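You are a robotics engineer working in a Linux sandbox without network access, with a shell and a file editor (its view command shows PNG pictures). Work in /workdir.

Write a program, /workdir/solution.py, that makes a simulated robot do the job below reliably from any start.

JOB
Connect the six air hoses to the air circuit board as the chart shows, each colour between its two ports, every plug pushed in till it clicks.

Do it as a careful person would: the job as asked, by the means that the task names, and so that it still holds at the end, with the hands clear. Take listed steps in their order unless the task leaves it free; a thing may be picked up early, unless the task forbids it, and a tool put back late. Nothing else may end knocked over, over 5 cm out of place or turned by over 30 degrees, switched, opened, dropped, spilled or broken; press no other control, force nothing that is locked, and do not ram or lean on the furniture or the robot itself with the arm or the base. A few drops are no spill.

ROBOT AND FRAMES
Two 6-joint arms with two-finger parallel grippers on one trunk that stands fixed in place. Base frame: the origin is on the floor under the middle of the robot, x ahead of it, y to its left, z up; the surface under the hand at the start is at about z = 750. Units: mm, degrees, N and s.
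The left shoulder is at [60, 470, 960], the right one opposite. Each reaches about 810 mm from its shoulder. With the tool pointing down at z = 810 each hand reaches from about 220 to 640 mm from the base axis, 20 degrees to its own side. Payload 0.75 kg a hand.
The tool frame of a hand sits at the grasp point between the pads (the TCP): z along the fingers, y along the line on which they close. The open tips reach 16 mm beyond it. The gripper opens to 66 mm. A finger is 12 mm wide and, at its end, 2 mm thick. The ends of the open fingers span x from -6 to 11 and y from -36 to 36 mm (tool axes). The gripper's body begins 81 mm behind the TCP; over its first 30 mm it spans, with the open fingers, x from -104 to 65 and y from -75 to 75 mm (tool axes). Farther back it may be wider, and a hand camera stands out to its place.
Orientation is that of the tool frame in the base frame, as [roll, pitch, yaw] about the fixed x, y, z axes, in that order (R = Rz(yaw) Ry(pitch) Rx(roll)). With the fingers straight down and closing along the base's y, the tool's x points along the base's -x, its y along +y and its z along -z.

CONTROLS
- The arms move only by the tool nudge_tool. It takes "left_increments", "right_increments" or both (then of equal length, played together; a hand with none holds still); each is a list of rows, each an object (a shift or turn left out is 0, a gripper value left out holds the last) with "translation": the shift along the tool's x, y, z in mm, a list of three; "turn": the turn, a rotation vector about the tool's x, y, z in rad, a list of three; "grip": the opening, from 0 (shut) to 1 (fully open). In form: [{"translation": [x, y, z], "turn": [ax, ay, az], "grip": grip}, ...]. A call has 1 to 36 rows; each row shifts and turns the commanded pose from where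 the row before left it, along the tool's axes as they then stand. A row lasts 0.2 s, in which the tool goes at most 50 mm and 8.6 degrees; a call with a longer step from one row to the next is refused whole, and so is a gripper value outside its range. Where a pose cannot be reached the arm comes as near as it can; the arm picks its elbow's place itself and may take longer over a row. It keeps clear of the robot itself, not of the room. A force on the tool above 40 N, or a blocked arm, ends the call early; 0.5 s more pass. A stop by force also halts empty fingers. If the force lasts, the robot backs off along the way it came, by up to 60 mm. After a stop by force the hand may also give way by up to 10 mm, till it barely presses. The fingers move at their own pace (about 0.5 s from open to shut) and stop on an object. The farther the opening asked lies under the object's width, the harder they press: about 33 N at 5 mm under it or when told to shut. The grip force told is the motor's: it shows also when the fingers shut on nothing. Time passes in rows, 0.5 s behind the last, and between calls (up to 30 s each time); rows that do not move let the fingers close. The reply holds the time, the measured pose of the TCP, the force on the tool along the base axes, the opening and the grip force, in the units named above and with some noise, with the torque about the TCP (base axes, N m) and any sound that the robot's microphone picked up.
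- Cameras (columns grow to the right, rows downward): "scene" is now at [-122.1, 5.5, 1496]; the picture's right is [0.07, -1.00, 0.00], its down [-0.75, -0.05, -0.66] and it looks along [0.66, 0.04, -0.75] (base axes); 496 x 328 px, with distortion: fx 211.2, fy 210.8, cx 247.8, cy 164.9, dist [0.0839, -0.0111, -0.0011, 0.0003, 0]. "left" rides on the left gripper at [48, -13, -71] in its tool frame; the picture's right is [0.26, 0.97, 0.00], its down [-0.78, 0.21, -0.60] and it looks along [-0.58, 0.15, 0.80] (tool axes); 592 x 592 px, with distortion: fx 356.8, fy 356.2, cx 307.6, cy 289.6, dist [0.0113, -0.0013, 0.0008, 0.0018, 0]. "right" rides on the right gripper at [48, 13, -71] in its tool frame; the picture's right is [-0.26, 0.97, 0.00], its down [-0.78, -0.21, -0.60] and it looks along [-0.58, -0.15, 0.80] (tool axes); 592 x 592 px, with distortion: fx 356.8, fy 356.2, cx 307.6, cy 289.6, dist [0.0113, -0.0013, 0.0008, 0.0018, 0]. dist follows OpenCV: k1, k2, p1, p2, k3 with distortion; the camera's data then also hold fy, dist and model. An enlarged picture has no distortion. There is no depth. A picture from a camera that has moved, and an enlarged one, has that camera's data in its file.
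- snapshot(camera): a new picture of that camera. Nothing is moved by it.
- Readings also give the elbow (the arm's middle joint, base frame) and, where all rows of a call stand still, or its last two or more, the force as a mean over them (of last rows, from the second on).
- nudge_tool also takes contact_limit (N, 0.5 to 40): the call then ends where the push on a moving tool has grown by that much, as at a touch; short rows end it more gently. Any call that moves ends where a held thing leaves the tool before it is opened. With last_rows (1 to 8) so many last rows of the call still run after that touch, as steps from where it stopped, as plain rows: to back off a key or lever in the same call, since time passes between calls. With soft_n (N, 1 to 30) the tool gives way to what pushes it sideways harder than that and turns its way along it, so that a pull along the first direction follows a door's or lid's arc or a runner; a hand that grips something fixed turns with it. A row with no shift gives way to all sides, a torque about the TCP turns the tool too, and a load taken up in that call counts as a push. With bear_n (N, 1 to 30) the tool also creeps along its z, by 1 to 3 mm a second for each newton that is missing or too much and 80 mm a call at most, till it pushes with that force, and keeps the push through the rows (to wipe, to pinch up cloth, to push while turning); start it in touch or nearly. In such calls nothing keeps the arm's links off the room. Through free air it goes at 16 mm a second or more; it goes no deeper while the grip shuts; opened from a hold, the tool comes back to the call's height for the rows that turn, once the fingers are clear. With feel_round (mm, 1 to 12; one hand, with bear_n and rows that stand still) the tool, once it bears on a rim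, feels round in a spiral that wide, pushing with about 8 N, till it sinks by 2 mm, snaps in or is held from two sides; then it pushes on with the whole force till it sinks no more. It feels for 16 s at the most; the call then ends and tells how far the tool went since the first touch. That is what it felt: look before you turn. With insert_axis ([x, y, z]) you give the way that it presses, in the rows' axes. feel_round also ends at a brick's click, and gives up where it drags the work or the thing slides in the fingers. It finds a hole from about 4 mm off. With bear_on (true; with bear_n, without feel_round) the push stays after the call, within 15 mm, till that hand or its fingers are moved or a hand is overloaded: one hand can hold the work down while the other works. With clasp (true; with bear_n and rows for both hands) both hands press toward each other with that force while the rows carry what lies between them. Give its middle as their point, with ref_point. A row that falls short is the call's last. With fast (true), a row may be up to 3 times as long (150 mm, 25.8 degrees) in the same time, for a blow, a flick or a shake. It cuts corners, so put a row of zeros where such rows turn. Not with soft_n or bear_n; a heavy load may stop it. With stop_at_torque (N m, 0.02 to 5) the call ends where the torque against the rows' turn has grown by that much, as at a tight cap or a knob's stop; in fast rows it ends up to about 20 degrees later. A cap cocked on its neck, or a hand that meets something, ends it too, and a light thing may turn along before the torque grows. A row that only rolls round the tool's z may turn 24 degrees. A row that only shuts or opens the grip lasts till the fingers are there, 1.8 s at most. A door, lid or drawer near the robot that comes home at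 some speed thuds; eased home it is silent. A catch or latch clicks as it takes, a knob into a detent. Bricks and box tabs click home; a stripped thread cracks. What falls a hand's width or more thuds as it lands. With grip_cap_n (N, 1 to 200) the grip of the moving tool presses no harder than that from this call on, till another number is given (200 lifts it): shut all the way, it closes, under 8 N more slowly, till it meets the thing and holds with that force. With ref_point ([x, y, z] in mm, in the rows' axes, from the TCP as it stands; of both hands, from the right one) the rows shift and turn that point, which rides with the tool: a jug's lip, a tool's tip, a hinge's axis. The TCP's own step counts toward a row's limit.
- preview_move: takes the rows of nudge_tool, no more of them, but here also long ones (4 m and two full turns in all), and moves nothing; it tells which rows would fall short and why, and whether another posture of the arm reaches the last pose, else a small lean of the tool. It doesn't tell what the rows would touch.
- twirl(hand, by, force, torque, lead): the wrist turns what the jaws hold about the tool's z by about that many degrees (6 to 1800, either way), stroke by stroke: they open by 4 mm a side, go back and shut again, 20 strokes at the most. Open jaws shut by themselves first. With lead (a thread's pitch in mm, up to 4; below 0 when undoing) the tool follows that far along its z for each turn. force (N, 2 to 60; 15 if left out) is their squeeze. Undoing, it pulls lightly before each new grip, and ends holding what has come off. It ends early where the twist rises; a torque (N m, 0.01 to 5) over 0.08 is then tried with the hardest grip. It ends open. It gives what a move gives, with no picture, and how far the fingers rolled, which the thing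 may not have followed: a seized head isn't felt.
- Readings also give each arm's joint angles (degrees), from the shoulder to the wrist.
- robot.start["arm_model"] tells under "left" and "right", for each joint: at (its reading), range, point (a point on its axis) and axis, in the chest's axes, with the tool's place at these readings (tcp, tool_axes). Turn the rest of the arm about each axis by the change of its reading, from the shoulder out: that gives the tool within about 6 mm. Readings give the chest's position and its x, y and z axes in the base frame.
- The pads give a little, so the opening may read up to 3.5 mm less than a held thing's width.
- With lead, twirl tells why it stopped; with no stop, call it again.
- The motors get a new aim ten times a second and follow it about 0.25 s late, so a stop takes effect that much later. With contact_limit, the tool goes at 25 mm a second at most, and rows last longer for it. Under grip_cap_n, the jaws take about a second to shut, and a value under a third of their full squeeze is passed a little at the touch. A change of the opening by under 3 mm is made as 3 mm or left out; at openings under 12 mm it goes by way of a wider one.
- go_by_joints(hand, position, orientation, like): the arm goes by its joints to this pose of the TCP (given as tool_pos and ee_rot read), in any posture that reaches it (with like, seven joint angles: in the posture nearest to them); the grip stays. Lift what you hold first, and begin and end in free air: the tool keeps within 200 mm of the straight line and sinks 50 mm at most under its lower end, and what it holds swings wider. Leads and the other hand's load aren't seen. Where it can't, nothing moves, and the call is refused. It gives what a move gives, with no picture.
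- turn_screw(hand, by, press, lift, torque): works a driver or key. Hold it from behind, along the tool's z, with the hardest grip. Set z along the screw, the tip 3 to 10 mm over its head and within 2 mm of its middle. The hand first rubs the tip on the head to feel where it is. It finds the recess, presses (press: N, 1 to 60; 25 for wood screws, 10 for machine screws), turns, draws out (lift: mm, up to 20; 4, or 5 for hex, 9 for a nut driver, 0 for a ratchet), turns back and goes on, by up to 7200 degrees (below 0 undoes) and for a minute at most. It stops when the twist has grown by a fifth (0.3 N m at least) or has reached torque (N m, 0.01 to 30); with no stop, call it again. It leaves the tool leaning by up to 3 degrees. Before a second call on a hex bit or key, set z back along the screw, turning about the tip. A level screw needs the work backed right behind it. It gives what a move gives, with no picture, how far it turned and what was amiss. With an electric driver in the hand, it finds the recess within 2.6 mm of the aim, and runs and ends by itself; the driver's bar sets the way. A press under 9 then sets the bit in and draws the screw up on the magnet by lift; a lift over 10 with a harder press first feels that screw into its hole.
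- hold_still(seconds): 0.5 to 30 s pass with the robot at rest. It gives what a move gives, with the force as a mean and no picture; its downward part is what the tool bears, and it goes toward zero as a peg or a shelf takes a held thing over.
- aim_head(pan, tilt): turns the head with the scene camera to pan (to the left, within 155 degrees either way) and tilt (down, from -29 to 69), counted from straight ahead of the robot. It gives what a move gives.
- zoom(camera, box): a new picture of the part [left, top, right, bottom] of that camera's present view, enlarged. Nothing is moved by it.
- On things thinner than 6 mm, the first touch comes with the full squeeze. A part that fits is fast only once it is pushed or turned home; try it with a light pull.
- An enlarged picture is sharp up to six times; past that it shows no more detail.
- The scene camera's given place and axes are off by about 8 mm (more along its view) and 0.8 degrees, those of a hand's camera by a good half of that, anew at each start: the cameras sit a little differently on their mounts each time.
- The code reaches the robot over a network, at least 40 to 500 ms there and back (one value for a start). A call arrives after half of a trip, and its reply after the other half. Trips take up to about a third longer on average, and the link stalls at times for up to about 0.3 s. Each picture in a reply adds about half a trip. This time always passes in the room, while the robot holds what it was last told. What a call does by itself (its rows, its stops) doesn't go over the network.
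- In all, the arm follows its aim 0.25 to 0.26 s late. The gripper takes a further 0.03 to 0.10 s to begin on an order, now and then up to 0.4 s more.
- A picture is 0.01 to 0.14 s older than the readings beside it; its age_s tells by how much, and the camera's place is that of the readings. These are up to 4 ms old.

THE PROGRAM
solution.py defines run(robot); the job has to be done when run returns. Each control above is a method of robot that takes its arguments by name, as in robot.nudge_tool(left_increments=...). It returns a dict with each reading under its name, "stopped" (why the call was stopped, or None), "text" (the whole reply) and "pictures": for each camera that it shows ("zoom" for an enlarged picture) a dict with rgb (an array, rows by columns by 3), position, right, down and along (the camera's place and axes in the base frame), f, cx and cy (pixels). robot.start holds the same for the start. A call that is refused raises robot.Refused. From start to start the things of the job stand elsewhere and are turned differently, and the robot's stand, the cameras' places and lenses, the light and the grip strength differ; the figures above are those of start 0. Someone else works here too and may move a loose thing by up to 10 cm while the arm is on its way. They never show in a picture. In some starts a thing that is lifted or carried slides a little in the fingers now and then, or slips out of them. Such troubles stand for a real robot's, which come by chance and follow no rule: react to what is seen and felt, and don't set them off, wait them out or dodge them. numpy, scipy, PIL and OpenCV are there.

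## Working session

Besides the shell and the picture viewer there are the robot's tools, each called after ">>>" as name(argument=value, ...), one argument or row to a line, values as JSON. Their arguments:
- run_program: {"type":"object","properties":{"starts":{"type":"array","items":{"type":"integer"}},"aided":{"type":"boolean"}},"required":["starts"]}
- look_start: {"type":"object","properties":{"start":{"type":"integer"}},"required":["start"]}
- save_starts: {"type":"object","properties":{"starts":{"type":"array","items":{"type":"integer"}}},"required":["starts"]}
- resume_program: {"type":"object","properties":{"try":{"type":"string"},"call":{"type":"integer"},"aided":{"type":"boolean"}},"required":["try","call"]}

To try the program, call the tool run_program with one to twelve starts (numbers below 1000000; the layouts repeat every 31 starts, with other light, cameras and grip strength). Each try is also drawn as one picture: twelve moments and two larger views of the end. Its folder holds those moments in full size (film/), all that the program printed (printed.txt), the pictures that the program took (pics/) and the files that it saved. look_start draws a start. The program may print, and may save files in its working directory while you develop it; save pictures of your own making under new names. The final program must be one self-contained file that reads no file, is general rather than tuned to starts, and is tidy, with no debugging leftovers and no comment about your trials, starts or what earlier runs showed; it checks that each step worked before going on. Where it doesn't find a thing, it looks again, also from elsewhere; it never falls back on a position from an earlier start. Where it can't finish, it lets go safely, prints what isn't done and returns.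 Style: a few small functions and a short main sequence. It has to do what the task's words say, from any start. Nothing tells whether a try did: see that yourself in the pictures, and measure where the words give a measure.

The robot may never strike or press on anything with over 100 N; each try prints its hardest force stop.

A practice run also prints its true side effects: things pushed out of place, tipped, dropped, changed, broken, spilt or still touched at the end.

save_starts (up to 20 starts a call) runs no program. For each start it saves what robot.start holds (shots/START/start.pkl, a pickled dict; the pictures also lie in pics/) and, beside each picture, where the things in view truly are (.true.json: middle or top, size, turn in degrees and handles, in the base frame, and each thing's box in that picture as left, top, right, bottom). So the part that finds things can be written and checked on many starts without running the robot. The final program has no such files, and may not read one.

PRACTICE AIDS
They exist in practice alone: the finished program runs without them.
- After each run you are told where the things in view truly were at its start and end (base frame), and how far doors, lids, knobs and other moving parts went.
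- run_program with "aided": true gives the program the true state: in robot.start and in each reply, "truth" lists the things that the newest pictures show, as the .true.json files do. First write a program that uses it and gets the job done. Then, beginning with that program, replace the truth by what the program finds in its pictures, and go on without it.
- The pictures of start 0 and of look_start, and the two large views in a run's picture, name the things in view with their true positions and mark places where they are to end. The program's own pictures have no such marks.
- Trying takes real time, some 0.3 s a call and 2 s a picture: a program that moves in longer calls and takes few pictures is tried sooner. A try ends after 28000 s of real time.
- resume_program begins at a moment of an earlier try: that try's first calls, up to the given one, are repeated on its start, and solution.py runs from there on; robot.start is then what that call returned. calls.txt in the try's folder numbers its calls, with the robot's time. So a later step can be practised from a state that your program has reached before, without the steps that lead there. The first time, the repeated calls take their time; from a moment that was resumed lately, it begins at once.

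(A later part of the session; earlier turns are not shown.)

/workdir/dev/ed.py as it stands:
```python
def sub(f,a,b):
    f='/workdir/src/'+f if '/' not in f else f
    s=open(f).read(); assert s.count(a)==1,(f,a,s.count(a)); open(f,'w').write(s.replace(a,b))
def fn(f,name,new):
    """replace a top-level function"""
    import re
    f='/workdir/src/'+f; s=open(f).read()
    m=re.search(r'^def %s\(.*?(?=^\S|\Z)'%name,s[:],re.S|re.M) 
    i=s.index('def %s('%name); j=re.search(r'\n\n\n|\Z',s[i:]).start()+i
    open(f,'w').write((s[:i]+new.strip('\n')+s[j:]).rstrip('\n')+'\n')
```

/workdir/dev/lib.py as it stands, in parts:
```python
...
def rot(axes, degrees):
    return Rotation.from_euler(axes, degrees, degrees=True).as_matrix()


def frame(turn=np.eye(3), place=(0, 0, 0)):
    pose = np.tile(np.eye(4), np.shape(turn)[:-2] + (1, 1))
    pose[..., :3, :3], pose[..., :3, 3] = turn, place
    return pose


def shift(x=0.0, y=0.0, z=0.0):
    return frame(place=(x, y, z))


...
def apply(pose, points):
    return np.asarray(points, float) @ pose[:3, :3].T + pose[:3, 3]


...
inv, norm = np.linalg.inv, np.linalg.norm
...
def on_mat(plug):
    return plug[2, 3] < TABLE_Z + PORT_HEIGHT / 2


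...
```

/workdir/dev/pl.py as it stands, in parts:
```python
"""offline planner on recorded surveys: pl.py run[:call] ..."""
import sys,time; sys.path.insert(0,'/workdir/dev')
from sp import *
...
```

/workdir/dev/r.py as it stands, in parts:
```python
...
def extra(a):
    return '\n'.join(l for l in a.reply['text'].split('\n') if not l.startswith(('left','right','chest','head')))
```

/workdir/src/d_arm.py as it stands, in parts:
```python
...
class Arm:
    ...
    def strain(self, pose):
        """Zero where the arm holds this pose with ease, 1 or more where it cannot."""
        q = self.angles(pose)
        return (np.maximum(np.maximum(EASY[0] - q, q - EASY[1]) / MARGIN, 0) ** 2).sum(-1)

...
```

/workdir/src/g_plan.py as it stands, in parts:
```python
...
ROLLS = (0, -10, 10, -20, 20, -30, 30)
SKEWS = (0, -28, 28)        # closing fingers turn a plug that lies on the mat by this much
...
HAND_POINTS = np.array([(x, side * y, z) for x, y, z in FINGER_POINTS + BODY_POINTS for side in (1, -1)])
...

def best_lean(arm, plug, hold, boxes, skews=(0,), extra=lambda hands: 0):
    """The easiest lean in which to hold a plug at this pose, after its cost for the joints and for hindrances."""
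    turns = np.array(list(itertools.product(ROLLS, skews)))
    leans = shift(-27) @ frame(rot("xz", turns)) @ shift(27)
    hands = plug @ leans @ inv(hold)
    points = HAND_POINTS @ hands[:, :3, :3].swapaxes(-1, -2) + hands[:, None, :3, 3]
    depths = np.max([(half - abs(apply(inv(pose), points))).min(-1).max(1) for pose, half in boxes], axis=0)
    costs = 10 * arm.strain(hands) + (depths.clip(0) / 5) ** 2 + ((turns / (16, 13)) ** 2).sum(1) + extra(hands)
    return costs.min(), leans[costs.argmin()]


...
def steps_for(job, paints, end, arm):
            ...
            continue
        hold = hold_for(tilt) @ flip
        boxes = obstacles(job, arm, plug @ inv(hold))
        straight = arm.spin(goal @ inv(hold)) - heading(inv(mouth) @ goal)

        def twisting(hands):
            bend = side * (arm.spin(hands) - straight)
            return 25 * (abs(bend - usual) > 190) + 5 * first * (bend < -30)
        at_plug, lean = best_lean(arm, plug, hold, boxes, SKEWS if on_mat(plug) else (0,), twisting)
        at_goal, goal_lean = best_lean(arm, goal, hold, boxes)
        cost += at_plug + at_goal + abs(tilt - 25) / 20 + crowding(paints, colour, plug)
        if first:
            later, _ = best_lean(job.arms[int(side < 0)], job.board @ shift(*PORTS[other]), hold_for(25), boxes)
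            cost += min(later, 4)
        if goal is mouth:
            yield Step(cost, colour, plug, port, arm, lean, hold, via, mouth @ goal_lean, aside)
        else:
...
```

```bash
cd /workdir/dev && cat > /tmp/e1.py <<'E'
import sys; sys.path.insert(0,'/workdir/dev')
from ed import *
fn('g_plan.py','best_lean','''
def best_lean(arm, plug, hold, boxes, extra=lambda hands: 0):
    """The easiest lean in which to hold a plug at this pose, after its cost for the joints and for hindrances."""
    turns = np.array(list(itertools.product(ROLLS, SKEWS if on_mat(plug) else [0])))
    awkward = ((turns / (11 if on_mat(plug) else 16, 13)) ** 2).sum(1)      # on the mat, a lean makes the hold shallow
    leans = shift(-27) @ frame(rot("xz", turns)) @ shift(27)
    hands = plug @ leans @ inv(hold)
    points = HAND_POINTS @ hands[:, :3, :3].swapaxes(-1, -2) + hands[:, None, :3, 3]
    depths = np.max([(half - abs(apply(inv(pose), points))).min(-1).max(1) for pose, half in boxes], axis=0)
    costs = 10 * arm.strain(hands) + (depths.clip(0) / 5) ** 2 + awkward + extra(hands)
    return costs.min(), leans[costs.argmin()]
''')
sub('g_plan.py','boxes, SKEWS if on_mat(plug) else (0,), twisting)','boxes, twisting)')
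E
python3 /tmp/e1.py && cd /workdir && dev/mk.sh dev/dbg.py && python3 dev/pl.py 039_start2:1025 039_start2:1059 039_start22:834 039_start26:766 039_start18:917 039_start2:179 039_start26:40 | cut -c1-130
```

```text
039_start2 1019 2.5s 10 ('green', 'X', 'right', 10.0, array([ 290.5, -164.1,  756. ]), -156, -30, 0, 0) {'green-173': 0}
039_start2 1053 2.5s 10 ('green', 'X', 'right', 7.2, array([ 300.9, -178.8,  756. ]), -136, -20, 0, 0) {'green-195': 0}
039_start22 828 3.3s 10 ('orange', 'UP', 'right', 9.4, array([ 267.5, -164.7,  756. ]), -159, -30, 0, 0) {'black186': 0, 'orange-1
039_start26 760 1.1s 11 ('green', 'X', 'right', 9.9, array([316.8, -74.3, 756. ]), -164, 0, 0, 'RELAY REV') {'green-81': 0}
039_start18 911 1.0s 11 ('green', 'X', 'left', 9.6, array([266.6, -86.9, 756. ]), -172, 20, 0, -30) {'green-90': 0}
039_start2 173 7.3s 1 ('yellow', '2', 'left', 5.3, array([488.6, 161.4, 756. ]), 80, -10, 0, 0) {'black-48': 35, 'yellow-144': 24,
039_start26 34 8.2s 0 ('yellow', '2', 'left', 5.3, array([512.4, 210.6, 756. ]), 92, -10, 0, 0) {'black229': 53, 'black-38': 53, '
```

>>> run_program(
  starts=[23,2,8,22,18,3,4,6],
  aided=true,
)

```text
start 23: the program ran to its end; ended at 993 s after 741 calls; force stops 0; side effects: none; picture: runs/040_start23/film.png
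truly, at the start (base frame, mm): green air hose middle [300.0, 127.0, 753.0]; green hose plug middle [331.0, 244.0, 756.0], turned 171.0 degrees; green hose plug middle [268.0, 10.0, 756.0], turned -135.0 degrees; orange air hose middle [276.0, -192.0, 753.0]; orange hose plug middle [247.0, -75.0, 756.0], turned 3.0 degrees; orange hose plug middle [305.0, -310.0, 756.0], turned -162.0 degrees; red air hose middle [442.0, -227.0, 753.0]; red hose plug middle [380.0, -84.0, 756.0], turned -160.0 degrees; red hose plug middle [503.0, -370.0, 756.0], turned -180.0 degrees; black air hose middle [421.0, 198.0, 753.0]; black hose plug middle [469.0, 309.0, 756.0], turned 163.0 degrees; black hose plug middle [372.0, 88.0, 756.0], turned -144.0 degrees; blue air hose middle [532.0, -132.0, 753.0]; blue hose plug middle [510.0, 47.0, 756.0], turned -81.0 degrees; blue hose plug middle [544.0, -312.0, 756.0], turned 149.0 degrees; yellow air hose middle [521.0, -7.0, 753.0]
truly, at the end (base frame, mm): green air hose middle [479.0, -71.0, 787.0]; green hose plug middle [547.0, -39.0, 792.0], turned -87.0 degrees; green hose plug middle [547.0, -94.0, 792.0], turned -88.0 degrees; orange air hose middle [478.0, -250.0, 787.0]; orange hose plug middle [547.0, -220.0, 792.0], turned 153.0 degrees; orange hose plug middle [546.0, -274.0, 792.0], turned 96.0 degrees; red air hose middle [468.0, -251.0, 782.0]; red hose plug middle [547.0, -178.0, 792.0], turned 113.0 degrees; red hose plug middle [547.0, -316.0, 792.0], turned 74.0 degrees; black air hose middle [480.0, 163.0, 786.0]; black hose plug middle [547.0, 196.0, 792.0], turned -65.0 degrees; blue air hose middle [462.0, -41.0, 779.0]; blue hose plug middle [547.0, 57.0, 792.0], turned 89.0 degrees; blue hose plug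 middle [547.0, -136.0, 792.0], turned -65.0 degrees; yellow air hose middle [472.0, 50.0, 781.0]; yellow hose plug middle [547.0, 99.0, 792.0], turned -90.0 degrees
All six hoses are connected.

start 2: the program ran to its end; ended at 841 s after 763 calls; force stops 0; side effects: none; picture: runs/040_start2/film.png
truly, at the start (base frame, mm): green air hose middle [219.0, 4.0, 753.0]; green hose plug middle [227.0, 125.0, 756.0], turned -178.0 degrees; orange air hose middle [345.0, -284.0, 753.0]; orange hose plug middle [343.0, -163.0, 756.0], turned -10.0 degrees; orange hose plug middle [346.0, -405.0, 756.0], turned -175.0 degrees; red air hose middle [313.0, -96.0, 753.0]; red hose plug middle [293.0, 59.0, 756.0], turned -176.0 degrees; red hose plug middle [332.0, -251.0, 756.0], turned 151.0 degrees; black air hose middle [456.0, 129.0, 754.0]; black hose plug middle [455.0, 250.0, 756.0], turned 0.0 degrees; black hose plug middle [456.0, 8.0, 756.0], turned -90.0 degrees; blue air hose middle [398.0, -151.0, 753.0]; blue hose plug middle [361.0, 26.0, 756.0], turned -169.0 degrees; blue hose plug middle [436.0, -328.0, 756.0], turned -169.0 degrees; yellow air hose middle [449.0, 24.0, 753.0]; yellow hose plug middle [468.0, 163.0, 756.0], turned -8.0 degrees
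truly, at the end (base frame, mm): green air hose middle [430.0, -121.0, 785.0]; green hose plug middle [497.0, -144.0, 792.0], turned -92.0 degrees; orange air hose middle [428.0, -300.0, 787.0]; orange hose plug middle [497.0, -269.0, 792.0], turned 5.0 degrees; orange hose plug middle [496.0, -324.0, 792.0], turned 89.0 degrees; red air hose middle [418.0, -301.0, 782.0]; red hose plug middle [497.0, -227.0, 792.0], turned -22.0 degrees; red hose plug middle [497.0, -366.0, 792.0], turned 88.0 degrees; black air hose middle [438.0, 99.0, 788.0]; black hose plug middle [497.0, 146.0, 792.0], turned -110.0 degrees; black hose plug middle [497.0, 91.0, 792.0], turned 92.0 degrees; blue air hose middle [412.0, -93.0, 777.0]; blue hose plug middle [497.0, -186.0, 792.0], turned -82.0 degrees; yellow air hose middle [425.0, 11.0, 780.0]; yellow hose plug middle [497.0, 50.0, 792.0], turned -92.0 degrees; tall black liner middle [414.0, 425.0, 781.0], turned -90.0 degrees
All six hoses are connected.

start 8: the program ran to its end; ended at 672 s after 590 calls; force stops 0; side effects: orange hose b on the floor; picture: runs/040_start8/film.png
truly, at the start (base frame, mm): green air hose middle [379.0, 318.0, 753.0]; green hose plug middle [317.0, 214.0, 756.0], turned -150.0 degrees; orange air hose middle [293.0, -55.0, 755.0]; orange hose plug middle [310.0, 64.0, 756.0], turned -114.0 degrees; orange hose plug middle [259.0, -171.0, 756.0], turned 179.0 degrees; red air hose middle [286.0, -20.0, 753.0]; red hose plug middle [248.0, 131.0, 756.0], turned 173.0 degrees; red hose plug middle [329.0, -170.0, 756.0], turned 162.0 degrees; black air hose middle [515.0, 252.0, 753.0]; black hose plug middle [522.0, 373.0, 756.0], turned -177.0 degrees;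 black hose plug middle [508.0, 132.0, 756.0], turned -123.0 degrees; blue air hose middle [474.0, -73.0, 753.0]; blue hose plug middle [423.0, 101.0, 756.0], turned -70.0 degrees; blue hose plug middle [523.0, -247.0, 756.0], turned -166.0 degrees; yellow air hose middle [436.0, 75.0, 753.0]; yellow hose plug middle [424.0, 216.0, 756.0], turned 6.0 degrees
truly, at the end (base frame, mm): green air hose middle [482.0, 26.0, 782.0]; orange hose plug middle [174.0, 268.0, 9.0], turned -160.0 degrees; red air hose middle [468.0, -148.0, 783.0]; red hose plug middle [547.0, -216.0, 792.0], turned -89.0 degrees; black air hose middle [479.0, 269.0, 788.0]; black hose plug middle [547.0, 296.0, 792.0], turned -93.0 degrees; blue air hose middle [462.0, 57.0, 777.0]; yellow air hose middle [471.0, 149.0, 784.0]; red sample lipstick middle [368.0, -389.0, 789.0], turned -90.0 degrees; green sample lipstick middle [340.0, -445.0, 789.0], turned -90.0 degrees; yellow sample lipstick middle [396.0, -445.0, 789.0], turned -90.0 degrees; purple sample lipstick middle [424.0, -389.0, 789.0], turned -90.0 degrees; pink sample lipstick middle [452.0, -445.0, 789.0], turned -90.0 degrees; orange sample lipstick middle [480.0, -389.0, 789.0], turned -90.0 degrees; blue sample lipstick middle [508.0, -445.0, 789.0], turned -90.0 degrees; tall black liner middle [464.0, 523.0, 781.0], turned -90.0 degrees
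Not done: no plug has clicked in B, UP

start 22: the program ran to its end; ended at 1118 s after 771 calls; force stops 1, the hardest at 40 N; side effects: none; picture: runs/040_start22/film.png
truly, at the start (base frame, mm): green air hose middle [248.0, 295.0, 753.0]; green hose plug middle [261.0, 415.0, 756.0], turned -180.0 degrees; green hose plug middle [235.0, 175.0, 756.0], turned -126.0 degrees; orange air hose middle [227.0, -111.0, 756.0]; orange hose plug middle [244.0, 9.0, 756.0], turned -9.0 degrees; orange hose plug middle [205.0, -230.0, 756.0], turned 171.0 degrees; red air hose middle [272.0, -79.0, 753.0]; red hose plug middle [249.0, 75.0, 756.0], turned -177.0 degrees; red hose plug middle [295.0, -234.0, 756.0], turned 167.0 degrees; black air hose middle [301.0, 136.0, 753.0]; black hose plug middle [260.0, 250.0, 756.0], turned -154.0 degrees; black hose plug middle [342.0, 22.0, 756.0], turned -100.0 degrees; blue air hose middle [483.0, -40.0, 753.0]; blue hose plug middle [479.0, 141.0, 756.0], turned -180.0 degrees; blue hose plug middle [487.0, -221.0, 756.0], turned 180.0 degrees; yellow air hose middle [414.0, 46.0, 753.0]
truly, at the end (base frame, mm): green air hose middle [431.0, 26.0, 785.0]; green hose plug middle [497.0, 61.0, 792.0], turned -81.0 degrees; green hose plug middle [497.0, 6.0, 792.0], turned 85.0 degrees; orange air hose middle [429.0, -144.0, 794.0]; orange hose plug middle [497.0, -119.0, 792.0], turned -90.0 degrees; orange hose plug middle [497.0, -174.0, 792.0], turned -91.0 degrees; red air hose middle [418.0, -150.0, 783.0]; red hose plug middle [497.0, -216.0, 792.0], turned -88.0 degrees; black air hose middle [430.0, 262.0, 786.0]; black hose plug middle [497.0, 296.0, 792.0], turned -102.0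 degrees; black hose plug middle [497.0, 241.0, 792.0], turned -106.0 degrees; blue air hose middle [412.0, 58.0, 776.0]; blue hose plug middle [497.0, 157.0, 792.0], turned 68.0 degrees; blue hose plug middle [497.0, -36.0, 792.0], turned -166.0 degrees; yellow air hose middle [421.0, 149.0, 785.0]; yellow hose plug middle [497.0, 200.0, 792.0], turned -121.0 degrees
All six hoses are connected.

start 18: the program ran to its end; ended at 1332 s after 1119 calls; force stops 2, the hardest at 40 N; side effects: none; picture: runs/040_start18/film.png
truly, at the start (base frame, mm): green air hose middle [252.0, 137.0, 753.0]; green hose plug middle [279.0, 255.0, 756.0], turned 173.0 degrees; green hose plug middle [224.0, 19.0, 756.0], turned -133.0 degrees; orange air hose middle [253.0, -144.0, 753.0]; orange hose plug middle [265.0, -23.0, 756.0], turned -17.0 degrees; orange hose plug middle [238.0, -264.0, 756.0], turned 178.0 degrees; red air hose middle [312.0, -71.0, 753.0]; red hose plug middle [284.0, 82.0, 756.0], turned -173.0 degrees; red hose plug middle [339.0, -225.0, 756.0], turned 152.0 degrees; black air hose middle [327.0, 45.0, 753.0]; black hose plug middle [330.0, 166.0, 756.0], turned -175.0 degrees; black hose plug middle [324.0, -75.0, 756.0], turned -122.0 degrees; blue air hose middle [484.0, -32.0, 753.0]; blue hose plug middle [475.0, 148.0, 756.0], turned -178.0 degrees; blue hose plug middle [493.0, -213.0, 756.0], turned -179.0 degrees; yellow air hose middle [412.0, -6.0, 753.0]
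truly, at the end (base frame, mm): green air hose middle [434.0, -74.0, 780.0]; green hose plug middle [497.0, -39.0, 792.0], turned -89.0 degrees; green hose plug middle [497.0, -93.0, 792.0], turned 89.0 degrees; orange air hose middle [429.0, -248.0, 789.0]; orange hose plug middle [497.0, -220.0, 793.0], turned -93.0 degrees; orange hose plug middle [497.0, -274.0, 792.0], turned -90.0 degrees; red air hose middle [418.0, -250.0, 782.0]; red hose plug middle [497.0, -177.0, 792.0], turned -116.0 degrees; red hose plug middle [497.0, -316.0, 792.0], turned 90.0 degrees; black air hose middle [430.0, 163.0, 787.0]; black hose plug middle [497.0, 196.0, 792.0], turned -49.0 degrees; black hose plug middle [497.0, 142.0, 792.0], turned 5.0 degrees; blue air hose middle [412.0, -41.0, 778.0]; blue hose plug middle [497.0, 57.0, 792.0], turned 122.0 degrees; blue hose plug middle [497.0, -136.0, 792.0], turned 91.0 degrees; yellow air hose middle [418.0, 33.0, 765.0]
All six hoses are connected.

start 3: the program ran to its end; ended at 826 s after 703 calls; force stops 1, the hardest at 40 N; side effects: none; picture: runs/040_start3/film.png
truly, at the start (base frame, mm): green air hose middle [324.0, 223.0, 753.0]; green hose plug middle [382.0, 330.0, 756.0], turned 158.0 degrees; green hose plug middle [267.0, 117.0, 756.0], turned -148.0 degrees; orange air hose middle [265.0, -183.0, 753.0]; orange hose plug middle [272.0, -63.0, 756.0], turned -14.0 degrees; orange hose plug middle [255.0, -304.0, 756.0], turned 180.0 degrees; red air hose middle [294.0, -151.0, 753.0]; red hose plug middle [293.0, 5.0, 756.0], turned 177.0 degrees; red hose plug middle [295.0, -307.0, 756.0], turned 143.0 degrees; black air hose middle [494.0, 225.0, 754.0]; black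 hose plug middle [463.0, 339.0, 756.0], turned 23.0 degrees; black hose plug middle [483.0, 107.0, 756.0], turned 165.0 degrees; blue air hose middle [401.0, -57.0, 753.0]; blue hose plug middle [394.0, 124.0, 756.0], turned -178.0 degrees; blue hose plug middle [409.0, -238.0, 756.0], turned -179.0 degrees; yellow air hose middle [469.0, 67.0, 753.0]
truly, at the end (base frame, mm): green air hose middle [431.0, -23.0, 783.0]; green hose plug middle [497.0, 11.0, 792.0], turned -91.0 degrees; green hose plug middle [497.0, -43.0, 792.0], turned 82.0 degrees; orange air hose middle [429.0, -199.0, 786.0]; orange hose plug middle [497.0, -169.0, 792.0], turned -41.0 degrees; orange hose plug middle [497.0, -224.0, 792.0], turned 78.0 degrees; red air hose middle [419.0, -200.0, 779.0]; red hose plug middle [497.0, -127.0, 792.0], turned -112.0 degrees; red hose plug middle [497.0, -266.0, 792.0], turned -99.0 degrees; black air hose middle [431.0, 210.0, 785.0]; black hose plug middle [497.0, 246.0, 792.0], turned 88.0 degrees; black hose plug middle [497.0, 191.0, 792.0], turned -88.0 degrees; blue air hose middle [412.0, 9.0, 776.0]; blue hose plug middle [497.0, 107.0, 792.0], turned -30.0 degrees; blue hose plug middle [497.0, -85.0, 792.0], turned -91.0 degrees; yellow air hose middle [434.0, 127.0, 787.0]
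All six hoses are connected.

start 4: the program ran to its end; ended at 739 s after 676 calls; force stops 1, the hardest at 40 N; side effects: none; picture: runs/040_start4/film.png
truly, at the start (base frame, mm): green air hose middle [295.0, 278.0, 753.0]; green hose plug middle [342.0, 389.0, 756.0], turned 163.0 degrees; green hose plug middle [247.0, 167.0, 756.0], turned -143.0 degrees; orange air hose middle [297.0, -151.0, 753.0]; orange hose plug middle [282.0, -30.0, 756.0], turned -4.0 degrees; orange hose plug middle [310.0, -271.0, 756.0], turned -169.0 degrees; red air hose middle [323.0, -64.0, 753.0]; red hose plug middle [259.0, 79.0, 756.0], turned -160.0 degrees; red hose plug middle [386.0, -206.0, 756.0], turned 167.0 degrees; black air hose middle [386.0, 154.0, 755.0]; black hose plug middle [392.0, 274.0, 756.0], turned 172.0 degrees; black hose plug middle [370.0, 33.0, 756.0], turned -97.0 degrees; blue air hose middle [410.0, -15.0, 753.0]; blue hose plug middle [357.0, 158.0, 756.0], turned 126.0 degrees; blue hose plug middle [462.0, -188.0, 756.0], turned -166.0 degrees; yellow air hose middle [500.0, 126.0, 753.0]
truly, at the end (base frame, mm): green air hose middle [481.0, 26.0, 783.0]; green hose plug middle [547.0, 61.0, 792.0], turned 49.0 degrees; green hose plug middle [547.0, 6.0, 792.0], turned 93.0 degrees; orange air hose middle [479.0, -150.0, 786.0]; orange hose plug middle [547.0, -120.0, 792.0], turned -99.0 degrees; orange hose plug middle [547.0, -174.0, 792.0], turned 151.0 degrees; red air hose middle [468.0, -150.0, 781.0]; red hose plug middle [547.0, -78.0, 792.0], turned -134.0 degrees; red hose plug middle [547.0, -216.0, 792.0], turned -172.0 degrees; black air hose middle [480.0, 262.0, 785.0]; blue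 air hose middle [462.0, 57.0, 777.0]; blue hose plug middle [547.0, 157.0, 792.0], turned -90.0 degrees; blue hose plug middle [547.0, -36.0, 792.0], turned -89.0 degrees; yellow air hose middle [473.0, 149.0, 777.0]; yellow hose plug middle [547.0, 103.0, 792.0], turned -89.0 degrees; green sample lipstick middle [340.0, -445.0, 789.0], turned -90.0 degrees
All six hoses are connected.

start 6: the program ran to its end; ended at 771 s after 681 calls; force stops 2, the hardest at 40 N; side effects: none; picture: runs/040_start6/film.png
truly, at the start (base frame, mm): green air hose middle [234.0, 152.0, 753.0]; green hose plug middle [266.0, 269.0, 756.0], turned 171.0 degrees; orange air hose middle [228.0, -187.0, 753.0]; orange hose plug middle [218.0, -67.0, 756.0], turned -6.0 degrees; orange hose plug middle [238.0, -308.0, 756.0], turned -171.0 degrees; red air hose middle [303.0, -80.0, 753.0]; red hose plug middle [279.0, 74.0, 756.0], turned -175.0 degrees; red hose plug middle [326.0, -234.0, 756.0], turned 165.0 degrees; black air hose middle [353.0, 114.0, 753.0]; black hose plug middle [377.0, 232.0, 756.0], turned 175.0 degrees; black hose plug middle [328.0, -5.0, 756.0], turned -132.0 degrees; blue air hose middle [431.0, -24.0, 753.0]; blue hose plug middle [400.0, 154.0, 756.0], turned -171.0 degrees; blue hose plug middle [461.0, -203.0, 756.0], turned -172.0 degrees; yellow air hose middle [460.0, 82.0, 753.0]; yellow hose plug middle [442.0, 222.0, 756.0], turned 10.0 degrees
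truly, at the end (base frame, mm): green air hose middle [432.0, -25.0, 784.0]; green hose plug middle [497.0, 11.0, 792.0], turned -88.0 degrees; green hose plug middle [497.0, -43.0, 792.0], turned 72.0 degrees; orange air hose middle [429.0, -199.0, 787.0]; orange hose plug middle [497.0, -170.0, 792.0], turned -106.0 degrees; orange hose plug middle [497.0, -224.0, 792.0], turned -115.0 degrees; red air hose middle [418.0, -200.0, 782.0]; red hose plug middle [497.0, -128.0, 792.0], turned 132.0 degrees; red hose plug middle [497.0, -266.0, 792.0], turned 131.0 degrees; black air hose middle [430.0, 212.0, 788.0]; black hose plug middle [497.0, 246.0, 792.0], turned -149.0 degrees; black hose plug middle [497.0, 191.0, 792.0], turned -71.0 degrees; blue air hose middle [412.0, 8.0, 780.0]; blue hose plug middle [497.0, 107.0, 792.0], turned -107.0 degrees; blue hose plug middle [497.0, -86.0, 792.0], turned -88.0 degrees; yellow air hose middle [422.0, 99.0, 781.0]
All six hoses are connected.
```

```bash
cd /workdir && rm -rf /tmp/src_040 && cp -r src /tmp/src_040; python3 dev/dg.py 040 30 | cut -c1-520; grep STEP runs/040_start8/notes.txt
```

```text
== 040_start18 30 steps All six hoses are connected.
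#99 t=109 blue 3 left cost 12.1 [477.1 73.4] 93 tilt 15 roll -20 0 seated 1 failed 0
       #102 look
#168 t=200 blue 3 left cost 8.7 [478.9 127.2] 84 tilt 25 roll -20 0 seated 2 failed 1
       #171 look (([-72.2, 1.5, 175.5]), 17)
#338 t=421 blue 3 left cost 2.0 [461.7 93.7] 51 tilt 25 roll 0 0 seated 5 failed 2
       #341 look (([2.1, 6.1, 12. ]), 27) (([2. , 2.3, 4.5]), 28) | #349 down 2 [-3.8 -1.9 13.4] [-16.9, 9.1, 20.3] | #351 width 0.0
#363 t=452 blue 3 left cost 1.4 [457.9 96.3] 53 tilt 35 roll 0 0 seated 5 failed 3
       #366 look (([0.3, 1.5, 3. ]), 38) | #374 down 2 [-0.9 -3.8 10.7] [-3.8, 3.5, 10.0] | #376 width 0.0
#388 t=486 blue 3 left cost 0.7 [463.5 93. ] 50 tilt 25 roll 0 0 seated 5 failed 4
       #391 look (([0.1, 1.4, 1.5]), 40) | #399 down 2 [-1.6 -1.7 15.5] [-19.5, 16.5, 21.7] | #401 width 0.0
#413 t=518 blue 3 left cost 1.3 [459.9 96.2] 51 tilt 35 roll 0 0 seated 5 failed 5
       #416 look (([-0.2, 1.4, 3. ]), 37) | #424 down 2 [0.2 -3. 12.4] [-14.1, 15.1, 16.6] | #426 width 0.0
#438 t=550 blue 3 left cost 0.6 [458.6 96.5] 48 tilt 25 roll 0 0 seated 5 failed 6
       #441 look (([0. , 2.5, 4.5]), 47) (([0. , 3.3, 6. ]), 48) | #449 down 2 [-0.2 -2.4 10.9] [-8.8, 8.4, 12.3] | #451 width 0.0
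#463 t=584 blue 3 left cost 1.1 [459.3 95.8] 48 tilt 35 roll 0 0 seated 5 failed 7
       #466 look (([0.1, 1.6, 3. ]), 39) | #474 down 2 [0.2 -3.8 11.5] [-7.1, 8.7, 12.8] | #476 width 0.0
#488 t=616 blue 3 left cost 1.5 [463.1 92. ] 50 tilt 15 roll 0 0 seated 5 failed 8
       #491 look (([0.6, 0.7, -0. ]), 40) | #499 STOP the force on the tool | #500 down 2 [-2.6 0.9 15.3] [-10.4, 9.6, 4.9] | #502 width 0.0
#850 t=1030 blue 3 right cost 9.4 [462.8 92.2] 50 tilt 35 roll 10 20 seated 11 failed 9
       #853 look (([0.7, -0.6, -1.5]), 32) | #860 down 6 [3.7 7.8 16.8] [-9.4, -5.7, 11.1] | #862 width 0.0
#874 t=1058 blue 3 right cost 8.2 [462.2 90.8] 45 tilt 35 roll 10 20 seated 11 failed 10
       #877 look (([0.2, 1.3, 3. ]), 38) | #884 down 6 [4. 6.2 18.1] [-11.2, -7.2, 12.7] | #886 width 0.0
#898 t=1086 blue 3 left cost 1.5 [462.2 90.8] 45 tilt 15 roll 0 0 seated 11 failed 11
       #901 look (([0. , 1.1, 3. ]), 40) (([-0.3, 1.2, 3. ]), 38) | #909 down 2 [-1.6 -0.8 13.5] [-21.2, 18.3, 21.9] | #911 width 0.0
#923 t=1114 blue 3 right cost 8.6 [459.6 92.2] 50 tilt 35 roll 10 20 seated 11 failed 12
       #926 look (([0.3, 0. , -0. ]), 38) | #933 down 6 [3.8 5.3 16.9] [-8.9, -7.3, 11.5] | #935 width 0.0
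#947 t=1140 blue 3 left cost 0.7 [457.8 91.1] 47 tilt 25 roll 0 0 seated 11 failed 13
       #950 look (([-0.1, 4.6, 10.5]), 39) (([0.7, 1.3, 3. ]), 45) | #958 down 2 [-0.2 -3.1 9.3] [-0.4, -2.9, 15.2] | #960 width 0.0
#972 t=1167 blue 3 right cost 7.7 [463.9 87. ] 47 tilt 35 roll 10 20 seated 11 failed 14
       #975 look (([1.2, -0.5, -1.5]), 32) | #982 down 6 [4.2 9. 19.1] [-9.1, -0.9, 12.5] | #984 width 0.0
#996 t=1194 blue 3 left cost 1.4 [463.9 87. ] 47 tilt 35 roll 0 0 seated 11 failed 15
       #999 look (([1. , -2.3, -6. ]), 26) | #1007 down 2 [-0.4 -2.8 11.1] [-7.0, 2.4, 16.4] | #1009 width 0.0
#1021 t=1223 blue 3 left cost 1.5 [461.9 87.7] 48 tilt 15 roll 0 0 seated 11 failed 16
       #1024 look (([1. , 0.2, -0. ]), 45) | #1031 STOP the force on the tool | #1033 down 2 [-2.4 0.5 11.5] [-14.5, 5.0, 20.1] | #1035 width 0.0
#1047 t=1250 blue 3 right cost 7.5 [465.8 85.2] 45 tilt 35 roll 10 20 seated 11 failed 17
       #1050 look (([0.7, -2.8, -6. ]), 26) | #1057 down 6 [9.1 -8.8 23.7] [0.4, -15.5, 15.1] | #1059 width 0.0
#1071 t=1278 blue 3 left cost 2.8 [466. 85.5] 45 tilt 25 roll 0 0 seated 11 failed 18
       #1074 look (([-0.1, 4.6, 9. ]), 31) | #1081 heard: pop | #1083 down -2 [2.3 -1.7 1.2] [2.5, -3.4, 13.3] | #1085 width 10.8 | #1091 held [-3.1 -0.1 0.9 0. 0.1] 0.85 0.67 | #1104 enter [-5.1 -0.3 -0.3] [1.5 -0.1 0.6] [5.7 -0.4 0.3] | #1112 push 16:0.6 18:2.8 20:4.8 True pull -0.1
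== 040_start2 15 steps All six hoses are connected.
#312 t=344 black G left cost 9.2 [308.2 85. ] 140 tilt 15 roll 20 SKEW 0 seated 5 failed 0
       #315 look (([1.7, -0.4, 1.5]), 33) | #324 down -2 [-1.4 -0.5 7.2] [5.3, 0.5, 19.5] | #326 width 0.0
#338 t=381 black G right cost 9.1 [302.3 87.6] 140 tilt 25 roll -10 RELAY seated 5 failed 1
       #341 look (([-0.7, -2.2, 1.5]), 29) | #350 down -2 [-0.2 -3.8 5.7] [-3.6, -8.8, 6.9] | #352 width 10.7
#680 t=748 green X right cost 10.6 [278.9 -144.8] -162 tilt -15 roll 0 RELAY REV seated 11 failed 2
       #683 look (([-1.5, 1.9, -0. ]), 92) | #692 down -2 [-2. -2. 1.] [0.0, -0.3, 8.3] | #694 width 10.7
== 040_start22 15 steps All six hoses are connected.
#145 t=205 yellow IN left cost 4.0 [349.8 50.8] -71 tilt 25 roll 0 0 seated 2 failed 0
       #148 look (([-1.4, -2.3, -3. ]), 51) | #157 down -2 [4.5 2.1 8.8] [-1.2, 4.2, 15.9] | #159 width 7.8
#171 t=247 yellow IN left cost 4.5 [351.8 48.8] -77 tilt 15 roll 0 0 seated 2 failed 1
       #174 look (([-0.3, -2.6, -3. ]), 59) | #183 down -2 [2.7 1.8 5.9] [0.7, -0.2, 13.6] | #185 width 10.9 | #191 held [-1.6 1.3 -5.5 0.9 2.6] 0.87 0.68
#309 t=454 red DOWN right cost 1.3 [296.8 -216.9] -81 tilt 25 roll 0 0 seated 4 failed 2
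       #312 look (([2.2, -2.7, -1.5]), 78) | #321 down -2 [0.3 1.3 1.8] [-5.7, -11.5, 14.7] | #323 width 10.9 | #329 held [-2.3 -0.3 1.5 -0.6 -1.1] 0.96 0.81 | #342 enter [-4.6 -1.2 -0.1] [-2.6 1.5 -1.7] [-2.5 0.9 -1. ] | #355 enter [-3.6 1. 0.4] [0.2 -0.7 -1. ] [5.2 -0.5 -1.1] | #360 push 16:0.4 18:4.4 True pull -0.3
#424 t=617 green OUT left cost 1.8 [259.2 429.9] 81 tilt 25 roll 0 0 seated 6 failed 2
       #427 look (([1. , 1.4, 3. ]), 73) | #437 STOP the force on the tool | #438 down -6 [-0.1 -1. 0.9] [-1.7, -2.7, 1.0] | #440 width 10.9 | #446 held [0.6 0.6 1.2 -0.1 1.3] 0.9 0.72 | #459 enter [-3.6 -0. 0.5] [1.8 0.4 0.1] [6.4 -0. 0.1] | #464 push 16:0.6 18:3.3 True pull -0.1
#687 t=990 orange UP right cost 9.2 [272.9 -173.2] -152 tilt 15 roll -30 0 seated 11 failed 2
       #690 look (([3.4, -1.5, -0. ]), 83) | #699 down -2 [-1.5 0.5 8.2] [-7.9, -18.7, 26.3] | #701 width 10.1 | #707 held [-0.1 -0.4 -7.1 0.5 -1. ] 0.83 0.67
== 040_start23 14 steps All six hoses are connected.
#90 t=113 blue P right cost 11.2 [548.4 -326. ] -84 tilt 25 roll 20 0 seated 1 failed 0
       #93 look (([-1.6, -2. , -1.5]), 74) | #102 down -2 [-2.3 -0.8 5.7] [-28.4, -9.2, 18.5] | #104 width 10.7 | #110 held [-3. -0.7 -21.5 30.9 -1.8] 0.76 0.58
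#658 t=874 green X right cost 10.0 [310.9 -45. ] 177 tilt -25 roll 0 RELAY REV seated 11 failed 1
       #661 look (([-1.7, 2.6, 0. ]), 87) | #670 down -2 [-0.4 -1.5 1.9] [-0.9, 0.9, 8.7] | #672 width 11.0
== 040_start3 13 steps All six hoses are connected.
#92 t=106 black 1 left cost 13.1 [488.9 121.5] -105 tilt 15 roll 20 SKEW 0 seated 1 failed 0
       #95 look (([1.5, -0.6, 0. ]), 53) | #104 down -2 [2.7 2.5 6. ] [-15.2, 11.3, 16.6] | #106 width 0.0
#328 t=395 blue P right cost 0.8 [397.5 -139.2] -66 tilt 25 roll 0 0 seated 5 failed 1
       #331 look (([-0.3, -0.6, -0. ]), 73) | #340 down -2 [-0.1 0.3 1.3] [-7.6, -9.9, 9.6] | #342 width 10.8 | #348 held [-0.6 0.1 1. 0.6 -0.2] 0.93 0.8 | #361 enter [-4.5 -1. -1.7] [-1.6 -0.6 -1.3] [-1.3 0.1 -0.8] | #374 enter [-3.6 -0.2 -0.7] [0.8 0.3 -1.1] [8.4 1.1 -0.8] | #377 push 16:2.3 True pull -0.2
#552 t=652 red A right cost 2.5 [305.4 -69. ] 94 tilt 25 roll 0 0 seated 9 failed 1
       #555 look (([2.4, 1.3, 3. ]), 52) | #564 down -2 [0.7 0.1 2.3] [-7.3, -12.3, 14.8] | #566 STOP the force on the tool | #568 width 10.8 | #574 held [-2.6 0.3 0.2 0.6 0.3] 0.91 0.76 | #587 enter [-4.1 0.4 -0.6] [2.2 0.8 0.4] [7. 1.3 0.3] | #590 push 16:2.7 True pull -0.1
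== 040_start4 12 steps All six hoses are connected.
#302 t=334 blue 3 left cost 1.2 [353.6 202.6] 78 tilt 25 roll 0 0 seated 5 failed 0
       #305 look (([1.5, 3.7, 4.5]), 56) | #314 down -2 [-0.1 -0.7 1.2] [1.3, -1.1, 10.2] | #316 width 10.7 | #322 held [0.2 0.2 0.9 0.3 0.9] 0.94 0.81 | #335 enter [-4.8 0.4 0.1] [0.7 0.3 0.5] [5.7 0.3 0.5] | #340 STOP the force on the tool | #343 push 16:0.5 18:1.2 20:5.2 True pull -0.1
#407 t=444 red A right cost 4.0 [307.1 -42.5] 121 tilt 25 roll 0 0 seated 7 failed 0
       #410 look (([4.6, 1.3, 1.5]), 34) | #419 down -2 [-0.1 -1.1 1.5] [-5.1, -8.1, 7.3] | #421 width 10.7 | #427 held [-1.5 0.4 0.8 1. 0.8] 0.91 0.73 | #440 enter [-4.5 0.7 0.7] [-1.4 -2.9 -1.5] [-1. -1. -2.1] | #453 enter [-4.2 -0.8 -1.3] [0.8 0.6 -1.8] [6.5 0.8 -2.2] | #456 push 16:3.7 True pull -0.2
== 040_start6 12 steps All six hoses are connected.
#408 t=467 red A right cost 1.4 [291.2 -103.5] 102 tilt 25 roll 0 0 seated 7 failed 0
       #411 look (([1.2, 2.3, 3. ]), 60) | #420 down -2 [0.6 -1.3 3. ] [-0.1, -5.6, 15.8] | #422 STOP the force on the tool | #424 width 11.0 | #430 held [-4.5 0.2 0.2 0.3 0.6] 0.85 0.68 | #443 enter [-3.8 -0.1 0. ] [0.2 0.6 0.4] [5.7 1. 0.1] | #448 push 16:0.1 18:4.4 True pull -0.1
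#512 t=581 orange B right cost 1.4 [281.9 -166.6] 150 tilt 25 roll 0 0 seated 9 failed 0
       #515 look (([0.8, 1.3, 0. ]), 70) | #524 down -2 [-0.4 -1.9 2.4] [-6.8, -8.0, 12.3] | #526 STOP the force on the tool | #528 width 11.0 | #534 held [-3.2 0.3 -0.1 0.6 0.3] 0.86 0.7 | #547 enter [-4. -0.3 -0.7] [1.2 0.6 0.6] [5.8 1. 0.2] | #554 push 16:0.7 18:3.4 20:5.0 True pull -0.2
== 040_start8 11 steps Not done: no plug has clicked in B, UP
#447 t=512 red DOWN right cost 1.6 [313. -138.4] -50 tilt 25 roll 0 0 seated 8 failed 0
       #450 look (([0.4, -0.2, 1.5]), 76) | #459 down -2 [-0.1 0.4 1.6] [-8.3, -14.7, 15.0] | #461 width 11.0 | #465 heard: thud, thud | #467 held [-0.9 0. 0.9 0.3 -0.5] 0.94 0.78 | #480 enter [-4.3 -1.5 -0.7] [-2.5 0.3 -0.7] [-2.3 0.4 -0.6] | #493 enter [-4.2 -1. -0.6] [0.2 -0. -0.8] [5.7 -0.4 -1.1] | #500 push 16:1.8 18:2.2 20:3.9 True pull -0.2
#514 t=582 red A right cost 3.1 [236. -241.] -179 tilt 25 roll 0 0 seated 9 failed 0
       #517 look (([6.4, -2.2, -3. ]), 33) | #526 down -2 [-0.6 -0.3 1.8] [0.8, -2.2, 19.3] | #528 width 11.0 | #534 held [-3. 0.5 0.8 0.2 0.5] 0.93 0.73 | #547 enter [-4.6 0.5 -0.6] [1.2 0.3 0.7] [6.1 0.5 0.5] | #552 push 16:0.2 18:3.6 True pull 0.0 | #566 search None
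EP
       
STEP #40 t=39 black 1 left cost 4.9 [508.4 124.9] -90 tilt 25 roll 10  0  seated 0 failed 0
STEP #90 t=102 black G left cost 0.0 [507.5 390. ] 46 tilt 25 roll 0  0  seated 1 failed 0
STEP #142 t=162 blue P right cost 5.2 [ 520.2 -252.2] -72 tilt 25 roll 0  10  seated 2 failed 0
STEP #194 t=221 blue 3 left cost 1.8 [408.9 177.6] 54 tilt 25 roll 0  0  seated 3 failed 0
STEP #246 t=278 yellow 2 left cost 1.5 [428.9 209. ] 92 tilt 25 roll 0  0  seated 4 failed 0
STEP #295 t=335 yellow IN left cost 2.3 [410.8  19.6] -72 tilt 25 roll 0  0  seated 5 failed 0
STEP #345 t=392 green OUT left cost 3.0 [443.7 415.3] 58 tilt 25 roll 0  -10  seated 6 failed 0
STEP #397 t=449 green X left cost 3.8 [312.7  86. ] 168 tilt 35 roll 0  -10  seated 7 failed 0
STEP #447 t=512 red DOWN right cost 1.6 [ 313.  -138.4] -50 tilt 25 roll 0  0  seated 8 failed 0
STEP #514 t=582 red A right cost 3.1 [ 236. -241.] -179 tilt 25 roll 0  0  seated 9 failed 0
NO STEP
```

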